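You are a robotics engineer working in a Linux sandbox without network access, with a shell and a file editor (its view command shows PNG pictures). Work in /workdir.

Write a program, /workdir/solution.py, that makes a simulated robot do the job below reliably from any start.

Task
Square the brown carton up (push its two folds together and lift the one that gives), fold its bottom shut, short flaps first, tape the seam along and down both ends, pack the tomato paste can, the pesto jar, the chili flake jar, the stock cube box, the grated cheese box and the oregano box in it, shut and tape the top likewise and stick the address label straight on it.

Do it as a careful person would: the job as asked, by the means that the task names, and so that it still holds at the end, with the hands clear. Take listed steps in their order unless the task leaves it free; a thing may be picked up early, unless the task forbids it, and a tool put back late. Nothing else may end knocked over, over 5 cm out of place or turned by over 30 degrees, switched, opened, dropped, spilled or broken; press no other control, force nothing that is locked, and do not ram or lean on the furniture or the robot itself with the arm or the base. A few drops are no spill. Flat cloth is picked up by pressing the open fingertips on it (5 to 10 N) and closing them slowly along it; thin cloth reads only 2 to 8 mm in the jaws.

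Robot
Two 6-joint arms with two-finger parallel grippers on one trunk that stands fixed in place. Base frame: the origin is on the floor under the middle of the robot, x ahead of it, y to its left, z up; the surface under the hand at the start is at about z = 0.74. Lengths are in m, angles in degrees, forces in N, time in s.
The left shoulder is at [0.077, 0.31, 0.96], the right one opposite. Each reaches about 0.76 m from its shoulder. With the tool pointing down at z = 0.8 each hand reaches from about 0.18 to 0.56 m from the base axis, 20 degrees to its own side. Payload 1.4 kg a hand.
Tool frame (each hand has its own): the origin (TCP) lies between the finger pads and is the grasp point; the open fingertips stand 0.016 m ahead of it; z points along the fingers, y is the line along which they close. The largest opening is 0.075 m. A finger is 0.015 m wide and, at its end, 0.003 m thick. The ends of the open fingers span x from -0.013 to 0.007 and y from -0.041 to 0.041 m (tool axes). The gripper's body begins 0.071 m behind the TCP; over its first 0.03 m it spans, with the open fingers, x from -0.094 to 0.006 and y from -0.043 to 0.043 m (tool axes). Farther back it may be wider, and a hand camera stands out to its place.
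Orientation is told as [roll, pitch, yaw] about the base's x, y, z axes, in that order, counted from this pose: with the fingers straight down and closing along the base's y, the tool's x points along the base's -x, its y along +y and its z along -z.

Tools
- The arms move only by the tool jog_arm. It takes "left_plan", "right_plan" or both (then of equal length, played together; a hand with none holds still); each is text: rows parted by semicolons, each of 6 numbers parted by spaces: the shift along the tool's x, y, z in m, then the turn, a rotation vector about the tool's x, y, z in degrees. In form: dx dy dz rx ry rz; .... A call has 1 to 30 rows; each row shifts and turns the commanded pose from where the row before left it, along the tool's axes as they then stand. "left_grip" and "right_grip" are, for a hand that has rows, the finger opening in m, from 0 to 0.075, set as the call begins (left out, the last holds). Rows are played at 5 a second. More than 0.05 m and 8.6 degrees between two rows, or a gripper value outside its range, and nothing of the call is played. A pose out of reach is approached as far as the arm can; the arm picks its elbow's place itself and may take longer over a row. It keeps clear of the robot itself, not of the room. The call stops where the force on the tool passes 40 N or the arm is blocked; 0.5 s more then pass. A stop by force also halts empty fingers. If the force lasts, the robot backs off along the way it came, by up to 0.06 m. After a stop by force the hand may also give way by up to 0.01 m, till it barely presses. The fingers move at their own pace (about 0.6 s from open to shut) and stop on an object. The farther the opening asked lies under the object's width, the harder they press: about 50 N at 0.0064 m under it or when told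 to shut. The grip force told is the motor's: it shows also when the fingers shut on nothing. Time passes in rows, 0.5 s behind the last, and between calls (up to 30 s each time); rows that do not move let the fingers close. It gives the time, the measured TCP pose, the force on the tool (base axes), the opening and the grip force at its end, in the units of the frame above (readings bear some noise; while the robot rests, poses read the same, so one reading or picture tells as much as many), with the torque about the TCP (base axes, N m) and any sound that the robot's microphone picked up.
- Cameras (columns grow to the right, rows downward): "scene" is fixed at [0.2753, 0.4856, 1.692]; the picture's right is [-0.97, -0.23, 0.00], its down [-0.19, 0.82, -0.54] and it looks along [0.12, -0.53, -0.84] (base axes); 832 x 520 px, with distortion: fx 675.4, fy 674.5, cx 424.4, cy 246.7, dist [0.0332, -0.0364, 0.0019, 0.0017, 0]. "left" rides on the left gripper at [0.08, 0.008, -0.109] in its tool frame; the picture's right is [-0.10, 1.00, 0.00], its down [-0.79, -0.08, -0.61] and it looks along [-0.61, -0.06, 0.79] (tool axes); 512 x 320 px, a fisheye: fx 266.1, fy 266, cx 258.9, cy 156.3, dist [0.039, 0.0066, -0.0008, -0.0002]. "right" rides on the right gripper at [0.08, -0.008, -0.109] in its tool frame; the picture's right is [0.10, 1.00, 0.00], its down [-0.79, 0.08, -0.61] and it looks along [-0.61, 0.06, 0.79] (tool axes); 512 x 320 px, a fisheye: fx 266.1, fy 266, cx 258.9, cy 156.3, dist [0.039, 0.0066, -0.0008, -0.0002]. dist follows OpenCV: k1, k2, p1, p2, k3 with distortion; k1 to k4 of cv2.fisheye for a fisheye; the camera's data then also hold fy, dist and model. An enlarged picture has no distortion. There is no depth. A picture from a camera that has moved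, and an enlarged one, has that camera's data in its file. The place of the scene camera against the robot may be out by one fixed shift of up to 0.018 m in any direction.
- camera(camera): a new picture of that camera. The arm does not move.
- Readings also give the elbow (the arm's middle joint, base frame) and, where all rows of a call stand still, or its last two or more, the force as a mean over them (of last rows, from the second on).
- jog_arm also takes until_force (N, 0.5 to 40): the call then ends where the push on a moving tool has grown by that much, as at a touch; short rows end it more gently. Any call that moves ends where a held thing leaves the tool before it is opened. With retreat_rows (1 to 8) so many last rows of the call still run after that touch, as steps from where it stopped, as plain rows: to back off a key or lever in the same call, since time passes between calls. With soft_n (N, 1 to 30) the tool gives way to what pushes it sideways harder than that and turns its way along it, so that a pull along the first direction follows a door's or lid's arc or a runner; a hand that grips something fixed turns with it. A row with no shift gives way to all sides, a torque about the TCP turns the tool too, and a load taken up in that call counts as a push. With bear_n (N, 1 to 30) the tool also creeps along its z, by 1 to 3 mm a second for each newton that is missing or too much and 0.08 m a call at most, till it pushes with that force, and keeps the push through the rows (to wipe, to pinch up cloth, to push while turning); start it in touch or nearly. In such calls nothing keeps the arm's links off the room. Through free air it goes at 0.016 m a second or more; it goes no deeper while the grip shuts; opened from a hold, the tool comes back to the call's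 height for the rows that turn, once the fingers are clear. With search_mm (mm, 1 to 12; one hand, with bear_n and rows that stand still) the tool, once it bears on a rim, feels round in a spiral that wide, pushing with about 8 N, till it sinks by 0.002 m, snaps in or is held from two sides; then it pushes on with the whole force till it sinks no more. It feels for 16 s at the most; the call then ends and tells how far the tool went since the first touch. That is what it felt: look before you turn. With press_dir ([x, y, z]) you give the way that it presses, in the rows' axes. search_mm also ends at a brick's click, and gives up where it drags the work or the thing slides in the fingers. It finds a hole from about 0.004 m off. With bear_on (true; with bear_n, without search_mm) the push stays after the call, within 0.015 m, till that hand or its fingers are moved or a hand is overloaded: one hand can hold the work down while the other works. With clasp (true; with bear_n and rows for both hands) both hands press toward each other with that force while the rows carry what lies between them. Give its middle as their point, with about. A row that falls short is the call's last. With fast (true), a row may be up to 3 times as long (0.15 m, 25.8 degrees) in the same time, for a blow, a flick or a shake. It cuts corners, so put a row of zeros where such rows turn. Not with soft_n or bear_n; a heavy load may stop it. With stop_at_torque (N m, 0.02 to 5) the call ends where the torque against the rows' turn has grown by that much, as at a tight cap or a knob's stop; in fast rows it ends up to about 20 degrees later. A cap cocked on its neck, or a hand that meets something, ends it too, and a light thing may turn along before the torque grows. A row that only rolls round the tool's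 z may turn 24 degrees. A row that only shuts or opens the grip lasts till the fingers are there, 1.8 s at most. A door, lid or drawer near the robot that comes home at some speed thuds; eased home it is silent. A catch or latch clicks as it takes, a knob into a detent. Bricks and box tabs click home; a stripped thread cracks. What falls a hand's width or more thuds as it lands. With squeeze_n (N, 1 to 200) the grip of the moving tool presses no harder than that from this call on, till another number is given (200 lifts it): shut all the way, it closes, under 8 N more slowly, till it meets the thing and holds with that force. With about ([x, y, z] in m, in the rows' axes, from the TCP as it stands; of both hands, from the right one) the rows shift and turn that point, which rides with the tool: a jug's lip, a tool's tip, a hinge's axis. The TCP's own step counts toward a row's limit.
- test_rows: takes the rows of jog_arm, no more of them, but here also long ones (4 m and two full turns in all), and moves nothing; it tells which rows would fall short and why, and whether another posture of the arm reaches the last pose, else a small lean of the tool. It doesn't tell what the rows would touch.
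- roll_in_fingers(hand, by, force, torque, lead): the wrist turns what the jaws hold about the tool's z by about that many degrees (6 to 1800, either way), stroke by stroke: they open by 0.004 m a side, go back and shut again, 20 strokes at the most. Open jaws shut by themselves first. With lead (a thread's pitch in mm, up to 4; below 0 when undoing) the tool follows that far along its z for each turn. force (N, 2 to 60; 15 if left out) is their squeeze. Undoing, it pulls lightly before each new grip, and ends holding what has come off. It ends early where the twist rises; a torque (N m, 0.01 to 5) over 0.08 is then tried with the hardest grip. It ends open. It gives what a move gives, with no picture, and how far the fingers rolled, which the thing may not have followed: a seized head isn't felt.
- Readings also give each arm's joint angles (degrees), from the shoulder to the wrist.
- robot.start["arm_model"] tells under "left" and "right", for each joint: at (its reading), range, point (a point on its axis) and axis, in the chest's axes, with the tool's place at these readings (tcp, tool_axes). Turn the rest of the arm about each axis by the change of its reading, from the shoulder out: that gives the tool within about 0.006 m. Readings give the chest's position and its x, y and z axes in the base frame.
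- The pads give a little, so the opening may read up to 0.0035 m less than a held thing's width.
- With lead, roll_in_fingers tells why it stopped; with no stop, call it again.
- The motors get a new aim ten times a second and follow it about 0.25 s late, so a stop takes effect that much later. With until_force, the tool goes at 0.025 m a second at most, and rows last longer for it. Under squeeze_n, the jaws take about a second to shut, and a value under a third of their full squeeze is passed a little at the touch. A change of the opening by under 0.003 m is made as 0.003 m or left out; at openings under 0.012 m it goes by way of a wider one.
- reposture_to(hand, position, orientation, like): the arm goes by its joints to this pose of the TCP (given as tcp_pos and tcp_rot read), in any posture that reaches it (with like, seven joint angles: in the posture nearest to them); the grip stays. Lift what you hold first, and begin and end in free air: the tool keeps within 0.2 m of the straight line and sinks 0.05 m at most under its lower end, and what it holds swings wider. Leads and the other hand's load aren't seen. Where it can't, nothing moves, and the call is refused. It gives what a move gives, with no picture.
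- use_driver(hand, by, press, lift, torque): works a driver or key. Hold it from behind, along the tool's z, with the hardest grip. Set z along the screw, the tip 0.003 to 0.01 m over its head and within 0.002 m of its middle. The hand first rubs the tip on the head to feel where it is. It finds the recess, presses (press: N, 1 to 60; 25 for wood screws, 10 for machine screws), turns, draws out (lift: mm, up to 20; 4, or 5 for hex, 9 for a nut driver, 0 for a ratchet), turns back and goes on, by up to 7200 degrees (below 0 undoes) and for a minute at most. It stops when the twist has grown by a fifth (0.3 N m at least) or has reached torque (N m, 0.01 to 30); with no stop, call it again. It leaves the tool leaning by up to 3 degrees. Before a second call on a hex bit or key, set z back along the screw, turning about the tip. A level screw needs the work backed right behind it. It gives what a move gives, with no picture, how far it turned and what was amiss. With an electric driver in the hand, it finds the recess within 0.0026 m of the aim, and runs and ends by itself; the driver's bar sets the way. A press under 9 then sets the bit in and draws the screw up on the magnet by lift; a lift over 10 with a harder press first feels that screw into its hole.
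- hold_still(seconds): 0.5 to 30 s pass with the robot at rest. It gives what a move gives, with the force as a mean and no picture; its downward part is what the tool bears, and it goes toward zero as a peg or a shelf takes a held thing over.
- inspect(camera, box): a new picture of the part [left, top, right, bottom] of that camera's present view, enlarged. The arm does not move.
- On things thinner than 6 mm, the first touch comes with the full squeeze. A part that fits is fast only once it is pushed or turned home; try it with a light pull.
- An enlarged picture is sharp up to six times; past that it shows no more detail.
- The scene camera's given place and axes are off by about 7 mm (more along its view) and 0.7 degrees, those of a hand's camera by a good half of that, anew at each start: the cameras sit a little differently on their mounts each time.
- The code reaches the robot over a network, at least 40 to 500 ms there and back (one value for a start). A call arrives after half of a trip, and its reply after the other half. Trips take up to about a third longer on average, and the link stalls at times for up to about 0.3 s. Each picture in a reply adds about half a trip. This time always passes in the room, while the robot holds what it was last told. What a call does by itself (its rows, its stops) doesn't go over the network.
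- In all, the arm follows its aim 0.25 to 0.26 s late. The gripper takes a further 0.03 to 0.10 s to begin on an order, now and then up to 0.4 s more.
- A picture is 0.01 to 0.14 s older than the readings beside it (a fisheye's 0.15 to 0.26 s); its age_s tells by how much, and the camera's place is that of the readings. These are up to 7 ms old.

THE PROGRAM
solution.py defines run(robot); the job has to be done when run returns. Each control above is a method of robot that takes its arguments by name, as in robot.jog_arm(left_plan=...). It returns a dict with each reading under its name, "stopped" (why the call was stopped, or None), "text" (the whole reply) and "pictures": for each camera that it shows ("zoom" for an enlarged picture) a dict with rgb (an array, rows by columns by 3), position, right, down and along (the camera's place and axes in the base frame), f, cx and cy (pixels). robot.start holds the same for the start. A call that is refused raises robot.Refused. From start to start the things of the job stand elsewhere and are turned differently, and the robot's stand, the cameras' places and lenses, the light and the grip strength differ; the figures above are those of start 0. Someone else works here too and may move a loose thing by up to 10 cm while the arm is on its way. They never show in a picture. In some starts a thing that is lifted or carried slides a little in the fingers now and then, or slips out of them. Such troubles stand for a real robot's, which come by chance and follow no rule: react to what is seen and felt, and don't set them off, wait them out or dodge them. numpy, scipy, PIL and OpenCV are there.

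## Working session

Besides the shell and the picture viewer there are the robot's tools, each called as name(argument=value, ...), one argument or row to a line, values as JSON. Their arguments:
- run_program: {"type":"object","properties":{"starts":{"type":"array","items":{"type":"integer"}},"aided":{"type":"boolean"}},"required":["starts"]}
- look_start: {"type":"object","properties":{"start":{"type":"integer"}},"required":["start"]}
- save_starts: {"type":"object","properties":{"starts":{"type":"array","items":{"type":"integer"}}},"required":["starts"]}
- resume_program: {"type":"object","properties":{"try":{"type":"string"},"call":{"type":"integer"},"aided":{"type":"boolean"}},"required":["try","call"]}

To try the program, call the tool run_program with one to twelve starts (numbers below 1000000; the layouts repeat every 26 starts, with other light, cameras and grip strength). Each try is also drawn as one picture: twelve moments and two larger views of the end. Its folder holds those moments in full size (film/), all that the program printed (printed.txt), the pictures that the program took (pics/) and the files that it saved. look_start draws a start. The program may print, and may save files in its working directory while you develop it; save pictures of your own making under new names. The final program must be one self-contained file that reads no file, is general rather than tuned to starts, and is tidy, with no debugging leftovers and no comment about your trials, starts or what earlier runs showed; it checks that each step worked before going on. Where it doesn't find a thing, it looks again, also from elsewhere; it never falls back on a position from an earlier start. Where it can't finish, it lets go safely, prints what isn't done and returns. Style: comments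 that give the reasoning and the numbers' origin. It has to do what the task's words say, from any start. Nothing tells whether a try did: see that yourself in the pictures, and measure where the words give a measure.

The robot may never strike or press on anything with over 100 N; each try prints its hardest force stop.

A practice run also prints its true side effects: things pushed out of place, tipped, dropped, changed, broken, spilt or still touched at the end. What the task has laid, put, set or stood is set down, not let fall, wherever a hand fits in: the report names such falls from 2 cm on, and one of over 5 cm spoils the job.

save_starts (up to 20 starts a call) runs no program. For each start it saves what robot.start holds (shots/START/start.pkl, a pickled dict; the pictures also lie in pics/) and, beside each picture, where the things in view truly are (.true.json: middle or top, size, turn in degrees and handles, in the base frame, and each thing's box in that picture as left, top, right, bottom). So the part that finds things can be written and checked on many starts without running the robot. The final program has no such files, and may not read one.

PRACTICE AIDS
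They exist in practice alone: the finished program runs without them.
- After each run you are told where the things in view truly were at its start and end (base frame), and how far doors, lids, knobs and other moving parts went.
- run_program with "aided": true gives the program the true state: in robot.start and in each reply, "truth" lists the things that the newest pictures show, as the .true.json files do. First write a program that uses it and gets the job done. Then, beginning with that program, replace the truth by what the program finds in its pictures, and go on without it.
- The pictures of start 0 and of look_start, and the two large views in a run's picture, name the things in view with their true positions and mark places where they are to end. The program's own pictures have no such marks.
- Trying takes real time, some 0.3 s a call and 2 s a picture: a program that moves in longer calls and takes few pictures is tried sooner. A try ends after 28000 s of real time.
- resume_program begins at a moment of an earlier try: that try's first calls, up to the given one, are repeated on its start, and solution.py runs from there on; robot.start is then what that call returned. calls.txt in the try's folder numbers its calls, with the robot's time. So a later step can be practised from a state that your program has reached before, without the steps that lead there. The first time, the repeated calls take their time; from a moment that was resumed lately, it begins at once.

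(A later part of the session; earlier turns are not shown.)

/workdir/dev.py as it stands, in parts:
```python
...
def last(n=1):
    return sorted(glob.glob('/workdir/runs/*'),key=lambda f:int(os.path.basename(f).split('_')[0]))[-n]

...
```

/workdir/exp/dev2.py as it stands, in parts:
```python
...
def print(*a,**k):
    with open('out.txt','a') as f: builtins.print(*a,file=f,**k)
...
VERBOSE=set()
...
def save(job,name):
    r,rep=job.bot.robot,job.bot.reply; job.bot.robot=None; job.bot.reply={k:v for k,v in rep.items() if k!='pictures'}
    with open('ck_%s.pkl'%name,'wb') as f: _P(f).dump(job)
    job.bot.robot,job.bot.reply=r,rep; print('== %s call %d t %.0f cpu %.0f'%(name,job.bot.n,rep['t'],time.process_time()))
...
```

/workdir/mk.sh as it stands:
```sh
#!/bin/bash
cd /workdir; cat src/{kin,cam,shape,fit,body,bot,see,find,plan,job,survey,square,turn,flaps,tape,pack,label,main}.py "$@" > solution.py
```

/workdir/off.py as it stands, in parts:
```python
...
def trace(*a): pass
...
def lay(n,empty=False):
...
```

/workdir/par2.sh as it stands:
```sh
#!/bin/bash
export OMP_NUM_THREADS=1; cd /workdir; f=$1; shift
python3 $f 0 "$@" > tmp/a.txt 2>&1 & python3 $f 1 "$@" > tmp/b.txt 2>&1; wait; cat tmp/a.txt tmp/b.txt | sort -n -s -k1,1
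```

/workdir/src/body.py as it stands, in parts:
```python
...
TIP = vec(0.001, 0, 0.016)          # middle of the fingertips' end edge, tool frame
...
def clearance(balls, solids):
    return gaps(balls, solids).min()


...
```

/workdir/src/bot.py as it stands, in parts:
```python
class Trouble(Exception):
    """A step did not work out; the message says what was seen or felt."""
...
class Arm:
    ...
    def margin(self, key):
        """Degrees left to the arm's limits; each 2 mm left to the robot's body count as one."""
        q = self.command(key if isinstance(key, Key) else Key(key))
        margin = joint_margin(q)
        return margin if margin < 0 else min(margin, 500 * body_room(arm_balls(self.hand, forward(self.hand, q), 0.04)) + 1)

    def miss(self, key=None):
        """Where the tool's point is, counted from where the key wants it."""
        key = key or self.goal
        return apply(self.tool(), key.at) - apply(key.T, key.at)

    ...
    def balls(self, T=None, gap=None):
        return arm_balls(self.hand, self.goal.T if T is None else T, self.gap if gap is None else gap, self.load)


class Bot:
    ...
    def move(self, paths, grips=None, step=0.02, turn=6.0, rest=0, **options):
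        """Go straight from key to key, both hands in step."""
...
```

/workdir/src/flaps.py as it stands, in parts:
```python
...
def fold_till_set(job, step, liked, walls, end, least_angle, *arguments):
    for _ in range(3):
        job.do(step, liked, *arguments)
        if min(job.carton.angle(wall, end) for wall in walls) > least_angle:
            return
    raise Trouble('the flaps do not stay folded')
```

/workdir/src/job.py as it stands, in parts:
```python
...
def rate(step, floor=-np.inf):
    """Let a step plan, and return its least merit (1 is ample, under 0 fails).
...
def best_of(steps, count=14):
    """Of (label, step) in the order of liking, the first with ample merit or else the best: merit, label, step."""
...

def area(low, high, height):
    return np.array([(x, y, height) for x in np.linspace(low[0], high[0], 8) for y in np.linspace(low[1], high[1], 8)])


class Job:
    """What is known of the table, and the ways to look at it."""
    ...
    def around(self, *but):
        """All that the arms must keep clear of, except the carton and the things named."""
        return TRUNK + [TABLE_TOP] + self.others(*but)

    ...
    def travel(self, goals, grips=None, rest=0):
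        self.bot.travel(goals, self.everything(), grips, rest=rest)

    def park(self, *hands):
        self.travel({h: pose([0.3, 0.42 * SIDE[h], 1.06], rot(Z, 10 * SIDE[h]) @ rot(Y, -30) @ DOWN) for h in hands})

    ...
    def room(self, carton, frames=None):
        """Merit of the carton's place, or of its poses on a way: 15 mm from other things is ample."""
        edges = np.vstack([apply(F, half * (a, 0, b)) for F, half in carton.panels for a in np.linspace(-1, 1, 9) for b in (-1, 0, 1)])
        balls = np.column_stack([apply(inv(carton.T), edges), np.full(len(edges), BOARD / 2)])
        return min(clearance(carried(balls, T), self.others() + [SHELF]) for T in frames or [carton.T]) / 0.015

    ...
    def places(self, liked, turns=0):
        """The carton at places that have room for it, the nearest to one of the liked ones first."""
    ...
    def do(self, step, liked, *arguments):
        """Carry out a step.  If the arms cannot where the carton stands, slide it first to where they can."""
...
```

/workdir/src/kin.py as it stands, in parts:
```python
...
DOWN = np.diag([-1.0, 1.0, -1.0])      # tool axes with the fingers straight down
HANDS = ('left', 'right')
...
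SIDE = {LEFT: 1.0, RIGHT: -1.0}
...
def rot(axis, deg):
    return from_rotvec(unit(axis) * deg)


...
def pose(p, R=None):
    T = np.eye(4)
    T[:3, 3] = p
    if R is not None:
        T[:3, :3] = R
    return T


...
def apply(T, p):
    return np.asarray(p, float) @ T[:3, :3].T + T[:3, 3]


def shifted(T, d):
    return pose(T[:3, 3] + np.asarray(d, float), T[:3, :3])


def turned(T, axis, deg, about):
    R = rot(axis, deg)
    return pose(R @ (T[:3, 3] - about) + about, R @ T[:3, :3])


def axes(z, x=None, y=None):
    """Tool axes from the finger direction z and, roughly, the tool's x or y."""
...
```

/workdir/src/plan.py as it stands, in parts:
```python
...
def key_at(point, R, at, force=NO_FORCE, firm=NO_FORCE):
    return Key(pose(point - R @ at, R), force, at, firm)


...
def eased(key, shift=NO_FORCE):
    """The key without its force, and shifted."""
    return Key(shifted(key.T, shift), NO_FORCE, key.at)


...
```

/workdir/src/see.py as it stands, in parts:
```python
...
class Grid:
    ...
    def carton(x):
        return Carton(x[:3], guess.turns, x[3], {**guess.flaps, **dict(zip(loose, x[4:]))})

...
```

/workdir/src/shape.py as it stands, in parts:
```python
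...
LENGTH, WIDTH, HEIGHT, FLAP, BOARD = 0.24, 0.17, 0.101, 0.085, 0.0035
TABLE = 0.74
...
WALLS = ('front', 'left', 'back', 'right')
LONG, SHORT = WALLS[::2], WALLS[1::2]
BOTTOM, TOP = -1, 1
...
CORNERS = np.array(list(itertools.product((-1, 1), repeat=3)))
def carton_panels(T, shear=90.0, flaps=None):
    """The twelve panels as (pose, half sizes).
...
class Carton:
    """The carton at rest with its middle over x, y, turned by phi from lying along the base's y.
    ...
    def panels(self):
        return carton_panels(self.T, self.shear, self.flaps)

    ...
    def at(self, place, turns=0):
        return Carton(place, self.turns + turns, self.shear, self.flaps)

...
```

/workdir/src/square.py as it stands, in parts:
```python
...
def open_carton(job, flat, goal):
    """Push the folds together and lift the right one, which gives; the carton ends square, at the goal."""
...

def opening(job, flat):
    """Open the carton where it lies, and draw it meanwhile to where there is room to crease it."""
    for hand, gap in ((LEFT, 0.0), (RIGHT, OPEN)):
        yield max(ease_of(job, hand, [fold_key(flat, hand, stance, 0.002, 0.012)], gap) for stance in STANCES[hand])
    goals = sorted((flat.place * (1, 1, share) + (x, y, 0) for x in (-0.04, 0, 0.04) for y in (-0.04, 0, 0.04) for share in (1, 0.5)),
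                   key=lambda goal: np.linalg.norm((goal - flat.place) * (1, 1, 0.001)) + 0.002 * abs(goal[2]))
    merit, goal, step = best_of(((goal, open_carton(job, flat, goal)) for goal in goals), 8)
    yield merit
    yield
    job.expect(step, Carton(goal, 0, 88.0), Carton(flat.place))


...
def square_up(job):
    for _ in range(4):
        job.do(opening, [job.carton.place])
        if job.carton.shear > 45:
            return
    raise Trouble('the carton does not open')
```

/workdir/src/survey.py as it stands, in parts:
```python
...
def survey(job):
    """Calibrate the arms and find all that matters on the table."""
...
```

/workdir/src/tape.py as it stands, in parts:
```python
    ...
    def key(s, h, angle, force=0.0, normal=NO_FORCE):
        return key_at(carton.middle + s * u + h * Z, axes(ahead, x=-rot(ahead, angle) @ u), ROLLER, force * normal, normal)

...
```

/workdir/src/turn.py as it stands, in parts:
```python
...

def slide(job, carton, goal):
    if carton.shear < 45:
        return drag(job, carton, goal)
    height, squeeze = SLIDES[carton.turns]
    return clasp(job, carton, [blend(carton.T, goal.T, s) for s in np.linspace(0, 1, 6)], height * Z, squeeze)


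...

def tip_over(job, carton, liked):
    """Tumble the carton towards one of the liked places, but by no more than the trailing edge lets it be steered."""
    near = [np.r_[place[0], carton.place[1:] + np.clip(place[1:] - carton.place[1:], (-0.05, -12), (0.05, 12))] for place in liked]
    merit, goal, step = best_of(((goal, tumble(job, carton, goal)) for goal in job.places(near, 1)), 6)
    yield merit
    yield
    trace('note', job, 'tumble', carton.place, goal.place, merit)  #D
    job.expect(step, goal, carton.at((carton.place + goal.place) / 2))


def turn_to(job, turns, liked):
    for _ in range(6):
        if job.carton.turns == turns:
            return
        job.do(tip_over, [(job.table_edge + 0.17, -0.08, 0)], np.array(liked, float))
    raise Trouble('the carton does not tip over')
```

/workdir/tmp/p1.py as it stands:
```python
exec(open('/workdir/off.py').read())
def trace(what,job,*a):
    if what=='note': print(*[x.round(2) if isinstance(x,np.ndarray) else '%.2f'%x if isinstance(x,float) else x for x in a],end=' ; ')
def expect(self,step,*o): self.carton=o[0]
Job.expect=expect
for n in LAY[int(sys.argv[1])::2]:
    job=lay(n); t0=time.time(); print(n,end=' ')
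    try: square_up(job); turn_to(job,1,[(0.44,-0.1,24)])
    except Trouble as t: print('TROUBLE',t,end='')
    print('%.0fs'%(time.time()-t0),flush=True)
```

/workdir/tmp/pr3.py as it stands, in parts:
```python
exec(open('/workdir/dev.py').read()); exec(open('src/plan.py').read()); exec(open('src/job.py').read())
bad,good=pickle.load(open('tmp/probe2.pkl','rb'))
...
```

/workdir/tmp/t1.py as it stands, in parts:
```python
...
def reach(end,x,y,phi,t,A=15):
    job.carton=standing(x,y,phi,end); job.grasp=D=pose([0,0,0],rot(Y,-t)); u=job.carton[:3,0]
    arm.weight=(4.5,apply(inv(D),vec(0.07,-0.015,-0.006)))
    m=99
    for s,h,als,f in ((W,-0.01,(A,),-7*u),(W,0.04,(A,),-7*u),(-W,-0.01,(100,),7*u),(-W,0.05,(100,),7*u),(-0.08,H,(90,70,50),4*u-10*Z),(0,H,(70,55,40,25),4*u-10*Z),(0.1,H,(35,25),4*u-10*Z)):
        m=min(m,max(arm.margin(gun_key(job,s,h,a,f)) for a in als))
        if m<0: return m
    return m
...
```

```bash
cd /workdir && python3 - <<'EOF'
s=open('src/turn.py').read()
i=s.index('def slide(')
new='''def flap_grip(panels, hand, end, slant):
    """A key that pinches a short flap in the middle of its edge, the fingers slanted within its plane."""
    F = panels[3 * WALLS.index(hand) + (3 + end) // 2][0]
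    normal = -SIDE[hand] * end * F[:3, 1]
    return key_at(apply(F, (0, 0, FLAP / 2 - 0.022)), rot(normal, -slant) @ axes(-F[:3, 2], y=normal), TIP)


def by_flaps(job, carton, goal):
    """Carry the empty carton by its two open short flaps, tipping it if the goal says so, and twist it square.

    The wrists cannot follow a quarter turn, so it goes in stages, between which the carton rests on
    an edge and the hands take a new hold, one after the other.
    """
    bot, tilt = job.bot, 90 * (goal.turns - carton.turns)
    end, stages = BOTTOM if carton.turns < 2 else TOP, []

    def state(share, lift):
        place = carton.place + share * (goal.place - carton.place)
        T = turned(carton.at(place).T, carton.at(place).along, share * tilt, carton.at(place).middle)
        # The walls' creases spring back from square by two degrees or so.
        shear = carton.shear + share * (92 - carton.shear) * (end == BOTTOM)
        lowest = min(apply(F, half * CORNERS)[:, 2].min() for F, half in carton_panels(T, shear, carton.flaps))
        T = shifted(T, (TABLE + lift - lowest) * Z)
        return T, carton_panels(T, shear, carton.flaps)

    for low, high in ((0, 1 / 3), (1 / 3, 2 / 3), (2 / 3, 1)) if tilt else ((0, 1),):
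        states = [state(low + (high - low) * share, lift) for share, lift in ((0, 0), (0.1, 0.009), (0.5, 0.009), (0.9, 0.009), (1, 0))]
        yield job.room(carton, [T for T, _ in states[1:]]) + 0.5
        keys = {}
        for hand, arm in job.arms.items():
            def merit(slant):
                grips = [(flap_grip(panels, hand, end, slant), panels) for _, panels in states[::2]]
                grips += [(drawn_back(key), panels) for key, panels in grips[:low == 0] + grips[2:2 + (high == 1)]]
                least_margin = min(arm.margin(key) for key, _ in grips) / 10
                return least_margin if least_margin < 0 else min(
                    least_margin, *(clearance(arm.balls(key.T, 0.03), panels + job.around()) / 0.009 for key, panels in grips))

            best, slant = max((min(merit(slant), 1) - abs(slant) / 1000, slant) for slant in range(-60, 31, 6))
            yield best
            keys[hand] = [flap_grip(panels, hand, end, slant) for _, panels in states]
        stages.append(keys)
    yield
    job.travel({h: drawn_back(stages[0][h][0]).T for h in HANDS}, {h: 0.03 for h in HANDS})
    for keys in stages:
        for hands in [HANDS] if keys is stages[0] else [[hand] for hand in HANDS]:
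            bot.move({h: [job.arms[h].goal] for h in hands}, {h: 0.03 for h in hands}, rest=2)
            bot.move({h: keys[h][:1] for h in hands}, step=0.01)
            bot.move({h: keys[h][:1] for h in hands}, {h: 0.0 for h in hands}, rest=4)
            trace('note', job, 'pinch', [1000 * job.arms[h].gap for h in hands], [1000 * job.arms[h].miss() for h in hands])  #D
        bot.move({h: keys[h][1:] for h in HANDS}, step=0.012, turn=4)
        trace('spy', job)  #D
    bot.move({h: keys[h][-1:] for h in HANDS}, {h: 0.03 for h in HANDS}, rest=3)
    bot.move({h: [drawn_back(keys[h][-1])] for h in HANDS}, step=0.01)


def drawn_back(key, by=0.04):
    return eased(key, -by * key.T[:3, 2])


'''
s=s[:i]+new+s[i:]
open('src/turn.py','w').write(s)
EOF
cat > tmp/p2.py <<'EOF'
exec(open('/workdir/off.py').read())
job=lay(7,True); k=int(sys.argv[1])*2
fl={} if k==0 else {(w,BOTTOM):90.0 for w in WALLS}
def merits(g):
    out=[]
    for m in g:
        if m is None: break
        out.append(m)
    return out
t=time.time()
for phi in (-15,0,15,30):
  for y in (-0.24,-0.16,-0.08,0.0):
    print(k,'phi',phi,'y',y,' '.join('%5.2f'%min(merits(by_flaps(job,Carton((x,y,phi),k,88,fl),Carton((x,y,phi),k+1,88,fl)))) for x in (0.38,0.42,0.46,0.5,0.54,0.58)),flush=True)
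print(k,time.time()-t)
print(k,np.round(merits(by_flaps(job,Carton((.46,-.16,0),k,88,fl),Carton((.46,-.16,0),k+1,88,fl))),2))
EOF
./par2.sh tmp/p2.py
```

```text
0 phi -15 y -0.24 -2.38 -3.57 -4.65 -5.67 -6.66 -7.64
0 phi -15 y -0.16 -0.66 -0.76 -1.40 -3.25 -4.66 -5.91
0 phi -15 y -0.08 -0.73 -0.73 -0.30 -0.09 -2.42 -4.21
0 phi -15 y 0.0 -0.69 -0.69 -0.31 -0.26 -0.26 -2.55
0 phi 0 y -0.24 -2.75 -3.71 -4.64 -5.56 -6.47 -7.38
0 phi 0 y -0.16 -0.88 -0.17 -1.36 -2.85 -4.24 -5.46
0 phi 0 y -0.08 -0.75 -0.68 -0.17 -0.35 -1.33 -3.40
0 phi 0 y 0.0 -0.72 -0.73 -0.15  0.15  0.44 -0.82
0 phi 15 y -0.24 -4.20 -4.51 -5.25 -6.02 -6.81 -7.62
0 phi 15 y -0.16 -0.62 -1.85 -2.68 -3.29 -4.48 -5.57
0 phi 15 y -0.08 -0.62 -0.63 -0.47 -0.15 -1.76 -3.28
0 phi 15 y 0.0 -0.75 -0.69 -0.27 -0.26 -0.26 -2.47
0 phi 30 y -0.24 -5.18 -5.70 -6.35 -6.90 -7.57 -8.39
0 phi 30 y -0.16 -3.79 -4.24 -4.46 -4.53 -5.28 -6.21
0 phi 30 y -0.08 -0.59 -0.58 -0.66 -2.40 -3.21 -3.91
0 phi 30 y 0.0 -0.63 -0.64 -0.43 -0.26 -2.27 -4.26
0 29.639661073684692
0 [ 9.16 -0.16 -0.18  9.35  1.    1.   13.22 -1.36  0.98]
2 phi -15 y -0.24 -2.11 -0.58 -2.43 -4.00 -5.32 -6.51
2 phi -15 y -0.16 -0.66 -0.76 -0.24 -0.10 -2.64 -4.43
2 phi -15 y -0.08 -0.73 -0.73 -0.26 -0.12  0.48 -1.97
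2 phi -15 y 0.0 -0.75 -0.69 -0.27 -0.26 -0.26  0.13
2 phi 0 y -0.24 -0.54 -0.66 -2.27 -3.67 -4.88 -6.04
2 phi 0 y -0.16 -0.87 -0.62 -0.17 -0.52 -1.56 -3.61
2 phi 0 y -0.08 -0.75 -0.68 -0.17 -0.23 -0.26 -0.26
2 phi 0 y 0.0 -0.72 -0.73 -0.15  0.21  0.51  0.59
2 phi 15 y -0.24 -1.71 -2.20 -3.19 -4.26 -5.28 -6.26
2 phi 15 y -0.16 -0.76 -0.56 -0.28 -0.44 -1.96 -3.67
2 phi 15 y -0.08 -0.63 -0.63 -0.49 -0.12 -0.26 -0.26
2 phi 15 y 0.0 -0.69 -0.69 -0.31 -0.26 -0.26  0.13
2 phi 30 y -0.24 -3.33 -3.88 -4.76 -5.47 -6.20 -7.03
2 phi 30 y -0.16 -0.48 -0.49 -1.17 -2.41 -3.24 -4.52
2 phi 30 y -0.08 -0.57 -0.57 -0.45 -0.24 -0.40 -1.25
2 phi 30 y 0.0 -0.64 -0.65 -0.49 -0.26 -0.26 -2.05
2 32.648476123809814
2 [ 9.14 -0.05 -0.17  9.13  1.    0.99 11.09  0.97  0.99]
```

```bash
cd /workdir && cat > tmp/p3.py <<'EOF'
exec(open('/workdir/off.py').read())
job=lay(7,True)
for x,y,phi in ((0.46,-0.16,0),(0.42,-0.1,0)):
 C=Carton((x,y,phi),0,88)
 print(x,y,phi,'slants',list(range(-72,31,12)))
 for tilt in (0,15,30,60,90):
  T=turned(C.T,C.along,tilt,C.middle); lo=min(apply(F,h*CORNERS)[:,2].min() for F,h in carton_panels(T,88)); T=shifted(T,(TABLE-lo)*Z); P=carton_panels(T,88)
  for hand,arm in job.arms.items():
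    print(tilt,hand[0],mm if 0 else '',' '.join('%4.0f/%3.0f'%(arm.margin(k),1000*clearance(arm.balls(k.T,0.03),P+job.around())) for k in [flap_grip(P,hand,BOTTOM,s) for s in range(-72,31,12)]))
EOF
python3 tmp/p3.py
```

```text
0.46 -0.16 0 slants [-72, -60, -48, -36, -24, -12, 0, 12, 24]
0 l    36/-14   21/-12    9/-11    5/-10    6/ -8    6/  5   -4/-30  -47/-39  -66/-50
0 r    35/-15   20/-12    9/-11   -6/ -9   -7/ -6  -69/  6  -87/-47  -80/-62  -77/-42
15 l     9/-14   24/-12   38/-11   34/-10   19/ -8    8/  5   10/ 13   16/ 13  -31/-31
15 r    32/-15   45/-12   38/-11   30/ -9   17/ -6   -6/  6   -8/ 13  -80/ 13  -76/-22
30 l   -45/-14  -27/-12    7/-11   23/-10   38/ -8   47/  5   32/ 13   22/ 13   20/ 13
30 r     3/-15   17/-12   30/-11   44/ -9   38/ -6   31/  6   19/ 13    1/ 13   -6/ 13
60 l   -91/-14  -79/-12  -68/-11  -55/-10  -41/ -8  -22/  5   11/ 13   30/ 13   46/ 13
60 r   -76/-42  -63/-43  -40/-11  -10/ -9    8/ -6   23/  6   39/ 13   55/ 13   43/ 13
90 l  -120/-39 -116/-23 -108/-11  -97/-10  -83/ -8  -72/  5  -59/ 13  -42/ 13  -17/ 13
90 r   -75/-40  -84/-31  -90/-29  -79/-26  -65/-22  -48/-19  -10/ 13   13/ 13   32/ 13
0.42 -0.1 0 slants [-72, -60, -48, -36, -24, -12, 0, 12, 24]
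0 l    24/-14    9/-12   -6/-11  -15/-10  -15/ -8   -7/  5  -18/-30  -70/-56  -86/-52
0 r    23/-15    8/-12   -7/-11  -14/ -9  -10/ -6  -78/  6  -83/-31  -73/-57  -68/-56
15 l    22/-14   34/-12   43/-11   28/-10   12/ -8   -3/  5  -10/  3   -5/ 13  -52/-38
15 r    33/-15   36/-12   28/-11   23/ -9   12/ -6   -4/  6   -8/  3  -79/  5  -69/-17
30 l    -7/-14    7/-12   20/-11   31/-10   43/ -8   42/  5   26/ 13   10/ 13    0/ 13
30 r     7/-15   19/-12   30/-11   35/ -9   29/ -6   25/  6   18/ 13    4/ 13   -6/ 13
60 l   -81/-14  -69/-12  -57/-11  -41/-10   -7/ -8   11/  5   26/ 13   40/ 13   46/ 13
60 r   -65/-21  -37/-12  -19/-11   -4/ -9   10/ -6   23/  6   37/ 13   47/ 13   40/ 13
90 l   -83/-14  -81/-12  -91/-11  -82/-10  -69/ -8  -56/  5  -39/ 13   -4/ 13   20/ 13
90 r   -83/-31  -91/-17  -83/-17  -72/-16  -57/-19  -25/  6   -1/ 13   16/ 13   32/ 13
```

```bash
cd /workdir && cat > tmp/p3.py <<'EOF'
exec(open('/workdir/off.py').read())
job=lay(7,True)
def grip(panels,hand,end,slant,off,bite=0.017):
    F = panels[3 * WALLS.index(hand) + (3 + end) // 2][0]
    normal = -SIDE[hand] * end * F[:3, 1]
    return key_at(apply(F, (SIDE[hand]*off, 0, FLAP / 2 - bite)), rot(normal, -slant) @ axes(-F[:3, 2], y=normal), TIP)
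def best(C,hand,tilts):
    Ps=[]
    for tilt in tilts:
        T=turned(C.T,C.along,tilt,C.middle); lo=min(apply(F,h*CORNERS)[:,2].min() for F,h in carton_panels(T,88)); T=shifted(T,(TABLE-lo)*Z); Ps.append(carton_panels(T,88))
    arm=job.arms[hand]; b=(-9,0,0)
    for off in (-0.045,-0.02,0.02,0.045):
        for s in range(-30,49,6):
            ks=[(grip(P,hand,BOTTOM,s,off),P) for P in Ps]
            if tilts[0]==0: ks.append((drawn_back(ks[0][0],0.03),Ps[0]))
            if tilts[-1]==90: ks.append((drawn_back(ks[-1][0],0.03),Ps[-1]))
            m=min(arm.margin(k) for k,_ in ks)/10
            if m>b[0]: m=min(m,1,*(clearance(arm.balls(k.T,0.03),P+job.around())/0.006 for k,P in ks))
            if m>b[0]: b=(m,s,off)
    return b
phi=(-10,10)[int(sys.argv[1])]
for y in (-0.22,-0.14,-0.06):
  for x in (0.42,0.46,0.5,0.54):
    C=Carton((x,y,phi),0,88)
    print(phi,x,y,' | '.join(' '.join('%s%5.2f(%3d,%3d)'%(h[0],b[0],b[1],1000*b[2]) for h in HANDS for b in [best(C,h,t)]) for t in ((0,30),(30,60),(60,90))),flush=True)
EOF
./par2.sh tmp/p3.py
```

```text
-10 0.42 -0.22 l-0.94(  0, 45) r-1.95(-30, 45) | l 1.00(  6,-20) r 1.00(  0, 45) | l 1.00( 36,-45) r 1.00( 12,-20)
-10 0.46 -0.22 l 0.73( -6, 20) r-0.92(-30, 45) | l 1.00(  0,-45) r 1.00(-24,-45) | l 1.00( 42,-45) r 1.00( 12,-45)
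-10 0.5 -0.22 l 1.00(-12, 20) r-0.66(-24, 20) | l 1.00(  6,-45) r 1.00(-24,-45) | l 0.92( 48,-20) r 1.00( 18,-45)
-10 0.54 -0.22 l 1.00(-12, 20) r-0.02(-30,-45) | l 1.00( 12,-45) r 1.00(-24,-45) | l 0.66( 48,-45) r 1.00( 18,-45)
-10 0.42 -0.14 l-0.95(-24, 45) r-0.87(-30, 45) | l 1.00(-12,-45) r 1.00(-24,-45) | l 1.00( 24,-45) r 1.00( 12,-45)
-10 0.46 -0.14 l 0.58( -6, 20) r-0.87(-30, 45) | l 1.00(-12,-45) r 1.00(-24,-45) | l 1.00( 30,-45) r 1.00( 18,-45)
-10 0.5 -0.14 l 1.00(-12, 20) r-0.28(-24,-45) | l 1.00( -6,-45) r 1.00(-24,-45) | l 1.00( 36,-45) r 1.00( 18,-45)
-10 0.54 -0.14 l 1.00(-12, 20) r 0.33(-24,-45) | l 1.00(  0,-45) r 1.00(-18,-45) | l 1.00( 42,-45) r 1.00( 18,-45)
-10 0.42 -0.06 l-0.60(-12,-20) r-0.87(-30, 45) | l 1.00(-18,-45) r 1.00(-24,-45) | l 1.00( 18,-45) r 1.00( 18,-45)
-10 0.46 -0.06 l 0.48(-12, 20) r-0.87(-30, 45) | l 1.00(-18,-45) r 1.00(-24,-45) | l 1.00( 24,-45) r 1.00( 18,-45)
-10 0.5 -0.06 l 1.00(-12, 20) r 0.38(-12, 20) | l 1.00(-12,-45) r 1.00(-24,-45) | l 1.00( 24,-45) r 1.00( 18,-45)
-10 0.54 -0.06 l 1.00(-12, 20) r 1.00(-12, 20) | l 1.00(-12,-45) r 1.00(-18,-45) | l 1.00( 30,-45) r 1.00( 24,-45)
10 0.42 -0.22 l-2.15(-30, 45) r-0.69(-24,-45) | l 0.44( 24, 45) r 1.00(-24,-45) | l 0.67( 48,-45) r 1.00( 12,-45)
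10 0.46 -0.22 l-1.09(-24,-45) r-0.09(-24,-45) | l 0.47( 24, 20) r 1.00(-24,-45) | l 0.27( 48,-45) r 1.00( 18,-45)
10 0.5 -0.22 l 0.45( -6, 45) r 0.64(-24,-45) | l 0.73( 30, 20) r 1.00(-18,-45) | l-0.35( 48,-45) r 1.00( 18,-45)
10 0.54 -0.22 l 0.65( -6, 20) r 0.92(-24,-45) | l 0.93( 30,-20) r 1.00(-18,-45) | l-1.83( 48,-45) r 1.00( 24,-45)
10 0.42 -0.14 l-1.03(-30, 45) r-0.88(-30, 45) | l 1.00( -6,-45) r 1.00(-24,-45) | l 1.00( 36,-45) r 1.00( 12,-45)
10 0.46 -0.14 l-1.03(-30, 45) r-0.49(-30,-45) | l 1.00( -6,-45) r 1.00(-24,-45) | l 1.00( 36,-45) r 1.00( 18,-45)
10 0.5 -0.14 l 0.56( -6, 20) r-0.02(-30,-45) | l 1.00(  0,-45) r 1.00(-18,-45) | l 1.00( 42,-45) r 1.00( 18,-45)
10 0.54 -0.14 l 1.00(-12, 20) r 0.78(-24,-45) | l 1.00(  6,-45) r 1.00(-18,-45) | l 1.00( 42,-45) r 1.00( 24,-45)
10 0.42 -0.06 l-1.03(-30, 45) r-0.87(-30, 45) | l 1.00(-18,-45) r 1.00(-24,-45) | l 1.00( 24,-45) r 1.00( 18,-45)
10 0.46 -0.06 l-0.18(  0, 45) r-0.17(-30,-45) | l 1.00(-18,-45) r 1.00(-24,-45) | l 1.00( 24,-45) r 1.00( 18,-45)
10 0.5 -0.06 l 0.61( -6, 20) r-0.02(-30,-45) | l 1.00(-12,-45) r 1.00(-18,-45) | l 1.00( 24,-45) r 1.00( 18,-45)
10 0.54 -0.06 l 1.00(-12, 20) r 0.89(-24,-45) | l 1.00(-12,-45) r 1.00(-18,-45) | l 1.00( 30,-45) r 1.00( 24,-45)
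```

```bash
cd /workdir && python3 - <<'EOF'
s=open('src/turn.py').read()
i=s.index('def flap_grip('); j=s.index('def slide(')
new='''def flap_grip(panels, hand, end, slant, aside):
    """A key that pinches a short flap `aside` from the middle of its edge, the fingers slanted within its plane."""
    F = panels[3 * WALLS.index(hand) + (3 + end) // 2][0]
    normal = -SIDE[hand] * end * F[:3, 1]
    return key_at(apply(F, (SIDE[hand] * aside, 0, FLAP / 2 - 0.019)), rot(normal, -slant) @ axes(-F[:3, 2], y=normal), TIP)


def drawn_back(key):
    return eased(key, -0.036 * key.T[:3, 2])


def pinch_keys(job, hand, end, moments):
    """The best pinch to keep while the panels go through these moments: its merit and its keys."""
    arm, best = job.arms[hand], (-9.0, None)
    for grip in sorted(itertools.product(range(-30, 49, 6), (-0.045, -0.02, 0.02, 0.045)), key=lambda g: abs(g[0] - 12) + 300 * abs(g[1])):
        keys = [flap_grip(panels, hand, end, *grip) for panels in moments]
        probes = list(zip([drawn_back(keys[0]), drawn_back(keys[-1])] + keys[::2], [moments[0], moments[-1]] + moments[::2]))
        merit = 1.0
        for key, panels in probes:
            merit = min(merit, arm.margin(key) / 10)
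            if merit > best[0]:
                merit = min(merit, clearance(arm.balls(key.T, 0.03), panels + job.around()) / 0.008)
            if merit <= best[0]:
                break
        best = max(best, (merit, keys), key=first)
        if merit == 1:
            break
    return best


def by_flaps(job, carton, goal):
    """Carry the empty carton by its open short flaps, tipping it if the goal says so, and twist it square.

    Squeezed from outside, a carton with its bottom open would fold up.  The wrists cannot follow a quarter
    turn, so it goes in three stages, between which it rests on an edge and the hands take a new hold in turn.
    One hand is enough for a stage that the other cannot reach.
    """
    bot, tilt = job.bot, 90 * (goal.turns - carton.turns)
    end, stages = BOTTOM if carton.turns < 2 else TOP, []

    def state(share, lift):
        there = carton.at(carton.place + share * (goal.place - carton.place))
        T = turned(there.T, there.along, share * tilt, there.middle)
        # Twisted to 93 degrees, the walls spring back to square.
        shear = carton.shear + share * (93 - carton.shear) * (end == BOTTOM)
        lowest = min(apply(F, half * CORNERS)[:, 2].min() for F, half in carton_panels(T, shear, carton.flaps))
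        T = shifted(T, (TABLE + lift - lowest) * Z)
        return T, carton_panels(T, shear, carton.flaps)

    for low, high in ((0, 1 / 3), (1 / 3, 2 / 3), (2 / 3, 1)) if tilt else ((0, 1),):
        frames, moments = map(list, zip(*(state(low + (high - low) * share, lift) for share, lift
                                          in ((0, 0), (0.15, 0.006), (0.5, 0.006), (0.85, 0.006), (1, 0)))))
        yield job.room(carton, frames[1:]) + 0.5
        pinches = {hand: pinch_keys(job, hand, end, moments) for hand in HANDS}
        merits = sorted(merit for merit, _ in pinches.values())
        yield merits[0] if high == 1 else merits[1]
        stages.append(({h: keys for h, (merit, keys) in pinches.items() if merit >= min(0.3, merits[high < 1])}, moments[0]))
    yield

    def let_go(hands):
        bot.move({h: [job.arms[h].goal] for h in hands}, {h: 0.03 for h in hands}, rest=3)
        bot.move({h: [drawn_back(job.arms[h].goal)] for h in hands}, step=0.012)

    holding = []
    for keys, panels in stages:
        for hand in sorted(HANDS, key=lambda h: (h not in keys, h in holding)):
            if hand in holding:
                let_go([hand])
            if hand not in keys:
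                bot.travel({hand: parked(hand)}, job.around() + panels)
                continue
            bot.travel({hand: drawn_back(keys[hand][0]).T}, job.around() + panels, {hand: 0.03})
            bot.move({hand: keys[hand][:1]}, step=0.01)
            bot.move({hand: keys[hand][:1]}, {hand: 0.0}, rest=4)
            trace('note', job, 'pinch', hand, 1000 * job.arms[hand].gap, 1000 * job.arms[hand].miss())  #D
        holding = list(keys)
        bot.move({h: keys[h][1:] for h in holding}, step=0.012, turn=4)
        trace('spy', job)  #D
    let_go(holding)


'''
s=s[:i]+new+s[j:]
open('src/turn.py','w').write(s)
s=open('src/job.py').read()
s=s.replace('''        self.travel({h: pose([0.3, 0.42 * SIDE[h], 1.06], rot(Z, 10 * SIDE[h]) @ rot(Y, -30) @ DOWN) for h in hands})''','''        self.travel({h: parked(h) for h in hands})''')
s=s.replace('''def area(low''','''def parked(hand):
    return pose([0.3, 0.42 * SIDE[hand], 1.06], rot(Z, 10 * SIDE[hand]) @ rot(Y, -30) @ DOWN)


def area(low''')
open('src/job.py','w').write(s)
EOF
cat > tmp/p2.py <<'EOF'
exec(open('/workdir/off.py').read())
job=lay(7,True); k=int(sys.argv[1])*2
fl={} if k==0 else {(w,BOTTOM):90.0 for w in WALLS}
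t=time.time()
for phi in (-20,-10,0,10):
  for y in (-0.24,-0.16,-0.08):
    print(k,'phi',phi,'y',y,' '.join('%5.2f'%rate(by_flaps(job,Carton((x,y,phi),k,88,fl),Carton((0.44,-0.12,15),k+1,88,fl)),-1) for x in (0.44,0.46,0.48,0.5,0.52,0.54)),flush=True)
print(k,time.time()-t)
for phi in (-20,0,15,30,45):
  for y in (-0.22,-0.14,-0.06):
    print(k,'stand phi',phi,'y',y,' '.join('%5.2f'%rate(by_flaps(job,Carton((x,y,phi),k+1,88,fl),Carton((x,y,phi),k+1,88,fl)),-1) for x in (0.34,0.38,0.42,0.46,0.5,0.54)),flush=True)
EOF
./par2.sh tmp/p2.py
```

```text
0 phi -20 y -0.24  0.74  0.74  0.74  0.98  1.00  1.00
0 phi -20 y -0.16  0.74  0.74  0.74  0.74  0.74  0.74
0 phi -20 y -0.08  0.71  0.71  0.71  0.71  0.74  0.83
0 phi -10 y -0.24 -0.13  0.53  0.83  0.94  1.00  1.00
0 phi -10 y -0.16 -0.37  0.54  0.74  0.78  0.81  1.00
0 phi -10 y -0.08 -0.36  0.29  0.74  0.74  0.74  0.74
0 phi 0 y -0.24 -0.61 -0.41  0.39  0.88  1.00  1.00
0 phi 0 y -0.16 -0.61 -0.41  0.31  0.81  1.00  1.00
0 phi 0 y -0.08 -0.73 -0.32  0.25  0.74  0.80  0.89
0 phi 10 y -0.24 -0.08 -0.08  0.44  0.69  0.74  0.74
0 phi 10 y -0.16 -0.47 -0.45 -0.18  0.41  0.74  0.85
0 phi 10 y -0.08 -0.47 -0.41 -0.26  0.41  0.81  1.00
0 30.507817268371582
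0 stand phi -20 y -0.22  1.00  1.00  1.00  1.00  0.58  0.34
0 stand phi -20 y -0.14  1.00  1.00  1.00  1.00  1.00  1.00
0 stand phi -20 y -0.06  1.00  1.00  1.00  1.00  1.00  1.00
0 stand phi 0 y -0.22  1.00  1.00  1.00  0.64  0.33 -0.75
0 stand phi 0 y -0.14  1.00  1.00  1.00  1.00  1.00  1.00
0 stand phi 0 y -0.06  1.00  1.00  1.00  1.00  1.00  1.00
0 stand phi 15 y -0.22 -2.28 -2.32 -2.30 -2.88 -3.51 -4.18
0 stand phi 15 y -0.14  0.85  1.00  1.00  1.00  0.97  0.38
0 stand phi 15 y -0.06  1.00  1.00  1.00  1.00  1.00  1.00
0 stand phi 30 y -0.22 -4.18 -4.84 -5.08 -5.20 -5.71 -6.38
0 stand phi 30 y -0.14 -1.09 -1.38 -1.56 -2.85 -3.07 -3.46
0 stand phi 30 y -0.06  0.12  0.39  0.67  0.80  0.82  0.72
0 stand phi 45 y -0.22 -0.29 -2.87 -3.95 -4.74 -5.95 -7.12
0 stand phi 45 y -0.14  0.25 -0.26 -1.47 -4.12 -4.96 -5.56
0 stand phi 45 y -0.06  0.33 -0.12 -0.70 -1.57 -3.49 -4.04
2 phi -20 y -0.24  0.74  0.74  0.74  0.99  1.00  1.00
2 phi -20 y -0.16  0.74  0.74  0.74  0.74  0.74  0.74
2 phi -20 y -0.08  0.69  0.69  0.69  0.69  0.74  0.96
2 phi -10 y -0.24 -0.15  0.51  0.81  0.91  1.00  1.00
2 phi -10 y -0.16 -0.39  0.51  0.74  0.75  0.79  0.98
2 phi -10 y -0.08 -0.18  0.28  0.74  0.74  0.74  0.74
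2 phi 0 y -0.24 -0.60 -0.41  0.37  0.87  1.00  1.00
2 phi 0 y -0.16 -0.60 -0.41  0.29  0.80  1.00  1.00
2 phi 0 y -0.08 -0.66 -0.26  0.25  0.74  0.74  0.76
2 phi 10 y -0.24 -0.28 -0.17  0.16  0.71  0.74  0.74
2 phi 10 y -0.16 -0.56 -0.53 -0.18  0.43  0.74  0.89
2 phi 10 y -0.08 -0.71 -0.38 -0.24  0.43  0.79  1.00
2 22.60023522377014
2 stand phi -20 y -0.22  1.00  1.00  1.00  1.00  1.00  0.90
2 stand phi -20 y -0.14  1.00  1.00  1.00  1.00  1.00  1.00
2 stand phi -20 y -0.06  1.00  1.00  1.00  1.00  1.00  1.00
2 stand phi 0 y -0.22  1.00  1.00  1.00  1.00  1.00  0.64
2 stand phi 0 y -0.14  1.00  1.00  1.00  1.00  1.00  1.00
2 stand phi 0 y -0.06  1.00  1.00  1.00  1.00  1.00  1.00
2 stand phi 15 y -0.22  1.00  1.00  0.96  0.42 -0.17 -1.51
2 stand phi 15 y -0.14  1.00  1.00  1.00  1.00  1.00  1.00
2 stand phi 15 y -0.06  1.00  1.00  1.00  1.00  1.00  1.00
2 stand phi 30 y -0.22  0.29 -2.15 -3.05 -3.27 -3.96 -4.82
2 stand phi 30 y -0.14  1.00  1.00  1.00  0.92  0.69 -0.34
2 stand phi 30 y -0.06  1.00  1.00  1.00  1.00  1.00  1.00
2 stand phi 45 y -0.22  1.00  1.00 -0.26 -2.43 -4.01 -5.52
2 stand phi 45 y -0.14  1.00  1.00  1.00  0.32 -2.49 -3.65
2 stand phi 45 y -0.06  1.00  1.00  1.00  0.98  0.66  0.20
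```

```bash
cd /workdir && python3 - <<'EOF'
s=open('src/square.py').read()
old=s[s.index("    goals = sorted((flat.place * (1, 1, share)"):s.index("    yield merit\n    yield\n    job.expect(step, Carton(goal, 0, 88.0)")]
new='''    goals = sorted((flat.place + (x, y, phi) for x in (-0.025, 0, 0.025) for y in (-0.04, 0, 0.04) for phi in (0, -6)),
                   key=lambda goal: np.linalg.norm((goal - flat.place) * (1, 1, 0.002)) + 3 * too_near(goal))
    merit, goal, step = best_of(((goal, open_carton(job, flat, goal)) for goal in goals), 8)
'''
s=s.replace(old,new).replace("    yield merit\n    yield\n    job.expect(step, Carton(goal, 0, 88.0)","    yield merit and min(merit, 0.35 if too_near(goal) else 2)\n    yield\n    job.expect(step, Carton(goal, 0, 88.0)")
s=s.replace('''def opening(job, flat):''','''def too_near(place):
    """By how much a lying carton is too near the robot for a hand to take its flaps and tip it."""
    return max(0.0, 0.497 + 0.0022 * place[2] - place[0])


def opening(job, flat):''')
s=s.replace("job.do(opening, [job.carton.place])","job.do(opening, [(x, job.carton.place[1], phi) for x, phi in ((0.5, 0), (0.48, -6), (0.46, -18))])")
open('src/square.py','w').write(s)
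s=open('src/turn.py').read()
i=s.index('def tip_over')
s=s[:i]+'''def tip_over(job, carton, liked):
    """Turn the carton a quarter turn away from the robot and set it down near one of the liked places."""
    if carton.turns == 1:
        # Its trailing edge lets a tumbling carton be steered only so far.
        liked = [np.r_[place[0], carton.place[1:] + np.clip(place[1:] - carton.place[1:], (-0.05, -12), (0.05, 12))] for place in liked]
    way = tumble if carton.turns == 1 else by_flaps
    if way is by_flaps:
        yield rate(itertools.islice(by_flaps(job, carton, carton.at(carton.place, 1)), 2))
    merit, goal, step = best_of(((goal, way(job, carton, goal)) for goal in job.places(liked, 1)), 6)
    yield merit
    yield
    trace('note', job, 'tumble', carton.place, goal.place, merit)  #D
    job.expect(step, goal, carton.at((carton.place + goal.place) / 2))


def turn_to(job, turns, liked):
    for _ in range(6):
        if job.carton.turns == turns:
            return
        starts = [(0.44, -0.08, 0)] if job.carton.turns == 1 else [(0.51, job.carton.place[1], 0), (0.48, job.carton.place[1], -12)]
        job.do(tip_over, starts, np.array(liked, float))
    raise Trouble('the carton does not tip over')
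'''
open('src/turn.py','w').write(s)
EOF
sed -i 's/(0.44,-0.1,24)/(0.44,-0.1,18)/' tmp/p1.py; ./par2.sh tmp/p1.py | cut -c1-330
```

```text
0 opening [ 0.39 -0.21 -4.  ] -0.56 ; slide [  0.42  -0.18 -24.  ] 0.63 ; opening [  0.42  -0.18 -24.  ] 0.63 ; tip_over [  0.45  -0.18 -24.  ] 0.74 ; tumble [  0.45  -0.18 -24.  ] [ 0.44 -0.12 18.  ] 0.74 ; 4s
1 opening [ 0.47 -0.15  7.  ] 0.35 ; slide [  0.46  -0.15 -18.  ] 0.99 ; opening [  0.46  -0.15 -18.  ] 0.99 ; tip_over [  0.46  -0.15 -18.  ] 0.74 ; tumble [  0.46  -0.15 -18.  ] [ 0.44 -0.09 18.  ] 0.74 ; 2s
2 opening [  0.46  -0.22 -13.  ] 0.93 ; tip_over [  0.46  -0.22 -19.  ] 0.74 ; tumble [  0.46  -0.22 -19.  ] [ 0.44 -0.09 18.  ] 0.74 ; 1s
3 opening [ 0.5 -0.  -9. ] -0.94 ; slide [0.5  0.03 0.  ] 0.65 ; opening [0.5  0.03 0.  ] 0.65 ; tip_over [0.5  0.03 0.  ] 0.74 ; tumble [0.5  0.03 0.  ] [ 0.44 -0.06 18.  ] 0.74 ; 2s
4 opening [ 0.49 -0.03  0.  ] -1.43 ; slide [ 0.56 -0.03  0.  ] 0.52 ; opening [ 0.56 -0.03  0.  ] 0.52 ; tip_over [ 0.56 -0.03  0.  ] 0.74 ; tumble [ 0.56 -0.03  0.  ] [ 0.44 -0.09 18.  ] 0.74 ; 7s
5 opening [ 0.44 -0.17 28.  ] 0.35 ; slide [ 0.5  -0.18  0.  ] 0.95 ; opening [ 0.5  -0.18  0.  ] 0.95 ; tip_over [ 0.5  -0.18  0.  ] 0.83 ; tumble [ 0.5  -0.18  0.  ] [ 0.44 -0.09 18.  ] 0.83 ; 2s
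6 opening [ 0.44 -0.    4.  ] -1.58 ; slide [  0.46  -0.03 -18.  ] 0.95 ; opening [  0.46  -0.03 -18.  ] 0.95 ; tip_over [  0.46  -0.03 -18.  ] 0.66 ; tumble [  0.46  -0.03 -18.  ] [ 0.44 -0.09 18.  ] 0.66 ; 3s
7 opening [ 0.46 -0.2   5.  ] 0.35 ; slide [ 0.5  -0.21  0.  ] 0.93 ; opening [ 0.5  -0.21  0.  ] 0.93 ; tip_over [ 0.5  -0.21  0.  ] 0.85 ; tumble [ 0.5  -0.21  0.  ] [ 0.44 -0.09 18.  ] 0.85 ; 2s
8 opening [ 0.48 -0.19 -8.  ] 0.35 ; slide [ 0.5  -0.18  0.  ] 0.67 ; opening [ 0.5  -0.18  0.  ] 0.89 ; tip_over [ 0.5  -0.18  0.  ] 0.83 ; tumble [ 0.5  -0.18  0.  ] [ 0.44 -0.09 18.  ] 0.83 ; 2s
9 opening [ 0.51 -0.09 19.  ] -2.07 ; slide [  0.36  -0.06 -12.  ] 0.35 ; opening [  0.36  -0.06 -12.  ] 0.35 ; tip_over [  0.39  -0.06 -18.  ] -0.79 ; slide [  0.48  -0.06 -12.  ] 0.74 ; tip_over [  0.48  -0.06 -12.  ] 0.74 ; tumble [  0.48  -0.06 -12.  ] [ 0.44 -0.09 18.  ] 0.74 ; 8s
10 opening [ 0.45 -0.01 25.  ] 0.35 ; slide [ 0.5  -0.03  0.  ] 0.93 ; opening [ 0.5  -0.03  0.  ] 0.93 ; tip_over [ 0.5  -0.03  0.  ] 0.74 ; tumble [ 0.5  -0.03  0.  ] [ 0.44 -0.09 18.  ] 0.74 ; 3s
11 opening [ 0.45 -0.17 -6.  ] 0.02 ; slide [  0.46  -0.15 -18.  ] 0.96 ; opening [  0.46  -0.15 -18.  ] 0.96 ; tip_over [  0.46  -0.15 -18.  ] 0.74 ; tumble [  0.46  -0.15 -18.  ] [ 0.44 -0.09 18.  ] 0.74 ; 3s
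12 opening [ 0.5  -0.05 25.  ] 0.35 ; slide [  0.46  -0.06 -18.  ] 0.93 ; opening [  0.46  -0.06 -18.  ] 0.93 ; tip_over [  0.46  -0.06 -18.  ] 0.71 ; tumble [  0.46  -0.06 -18.  ] [ 0.44 -0.09 18.  ] 0.71 ; 4s
13 opening [ 0.47 -0.19 35.  ] 0.35 ; tip_over [ 0.49 -0.19 29.  ] 0.74 ; tumble [ 0.49 -0.19 29.  ] [ 0.46 -0.09 18.  ] 0.74 ; 8s
14 opening [ 0.36 -0.12  2.  ] 0.35 ; slide [  0.46  -0.15 -12.  ] 0.99 ; opening [  0.46  -0.15 -12.  ] 0.99 ; tip_over [  0.46  -0.15 -18.  ] 0.74 ; tumble [  0.46  -0.15 -18.  ] [ 0.44 -0.09 18.  ] 0.74 ; 4s
15 opening [ 0.51 -0.04  9.  ] 0.93 ; tip_over [ 0.51 -0.04  3.  ] 0.74 ; tumble [ 0.51 -0.04  3.  ] [ 0.44 -0.09 18.  ] 0.74 ; 1s
16 opening [  0.49  -0.12 -11.  ] 0.11 ; slide [  0.48  -0.12 -12.  ] 0.73 ; opening [  0.48  -0.12 -12.  ] 0.73 ; tip_over [  0.48  -0.12 -12.  ] 0.74 ; tumble [  0.48  -0.12 -12.  ] [ 0.44 -0.09 18.  ] 0.74 ; 3s
17 opening [ 0.5  -0.08  8.  ] 0.94 ; tip_over [ 0.5  -0.08  2.  ] 0.76 ; tumble [ 0.5  -0.08  2.  ] [ 0.46 -0.09 18.  ] 0.76 ; 1s
18 opening [ 0.48 -0.04 11.  ] 0.35 ; slide [  0.46  -0.06 -18.  ] 0.93 ; opening [  0.46  -0.06 -18.  ] 0.93 ; tip_over [  0.46  -0.06 -18.  ] 0.71 ; tumble [  0.46  -0.06 -18.  ] [ 0.44 -0.09 18.  ] 0.71 ; 3s
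19 opening [ 0.5  -0.02  1.  ] -0.52 ; slide [  0.46  -0.03 -12.  ] 0.90 ; opening [  0.46  -0.03 -12.  ] 0.90 ; tip_over [  0.46  -0.03 -18.  ] 0.66 ; tumble [  0.46  -0.03 -18.  ] [ 0.46 -0.09 18.  ] 0.66 ; 3s
20 opening [ 0.48 -0.17 26.  ] 0.35 ; slide [  0.46  -0.18 -18.  ] 0.96 ; opening [  0.46  -0.18 -18.  ] 0.96 ; tip_over [  0.46  -0.18 -18.  ] 0.74 ; tumble [  0.46  -0.18 -18.  ] [ 0.44 -0.09 18.  ] 0.74 ; 3s
21 opening [ 0.43 -0.07  4.  ] 0.35 ; slide [ 0.46 -0.06 -6.  ] 0.50 ; opening [ 0.46 -0.06 -6.  ] 0.50 ; tip_over [ 0.49 -0.06 -6.  ] 0.74 ; tumble [ 0.49 -0.06 -6.  ] [ 0.44 -0.09 18.  ] 0.74 ; 5s
22 opening [  0.51  -0.06 -12.  ] 0.90 ; tip_over [  0.51  -0.06 -12.  ] 0.74 ; tumble [  0.51  -0.06 -12.  ] [ 0.46 -0.09 18.  ] 0.74 ; 1s
24 opening [ 0.39 -0.08  0.  ] 0.33 ; slide [ 0.46 -0.09 -6.  ] 0.90 ; opening [ 0.46 -0.09 -6.  ] 0.90 ; tip_over [ 0.49 -0.09 -6.  ] 0.74 ; tumble [ 0.49 -0.09 -6.  ] [ 0.44 -0.09 18.  ] 0.74 ; 4s
```

```bash
cd /workdir && cat > exp/t1.py <<'EOF'
VERBOSE.add('spy')
@guarded
def run(robot):
    job=Job(robot); survey(job); print(); save(job,'survey')
    square_up(job); save(job,'square')
    turn_to(job,1,[(0.44,-0.1,18)]); save(job,'up')
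    fold_till_set(job,fold,[(0.44,-0.1,18)],SHORT,BOTTOM,80,SHORT,BOTTOM,147); save(job,'short')
EOF
./mk.sh exp/dev2.py exp/t1.py; cat show.sh last.sh
cat > outs.sh <<'EOF'
#!/bin/bash
# out.txt of every start of the last run (or run $3): last $1 lines, $2 wide
cd /workdir; n=${3:-$(basename $(./last.sh) | cut -d_ -f1)}
for d in $(ls -d runs/${n}_* | sort -t t -k3 -n); do echo "--- $d"; tail -n ${1:-40} $d/out.txt | cut -c1-${2:-200}; done
EOF
chmod +x outs.sh
```

```text
#!/bin/bash
d=$(/workdir/last.sh); echo $d; tail -${1:-30} $d/out.txt | cut -c1-${2:-220}
#!/bin/bash
ls -d /workdir/runs/* | sort -V | tail -${1:-1} | head -1
```

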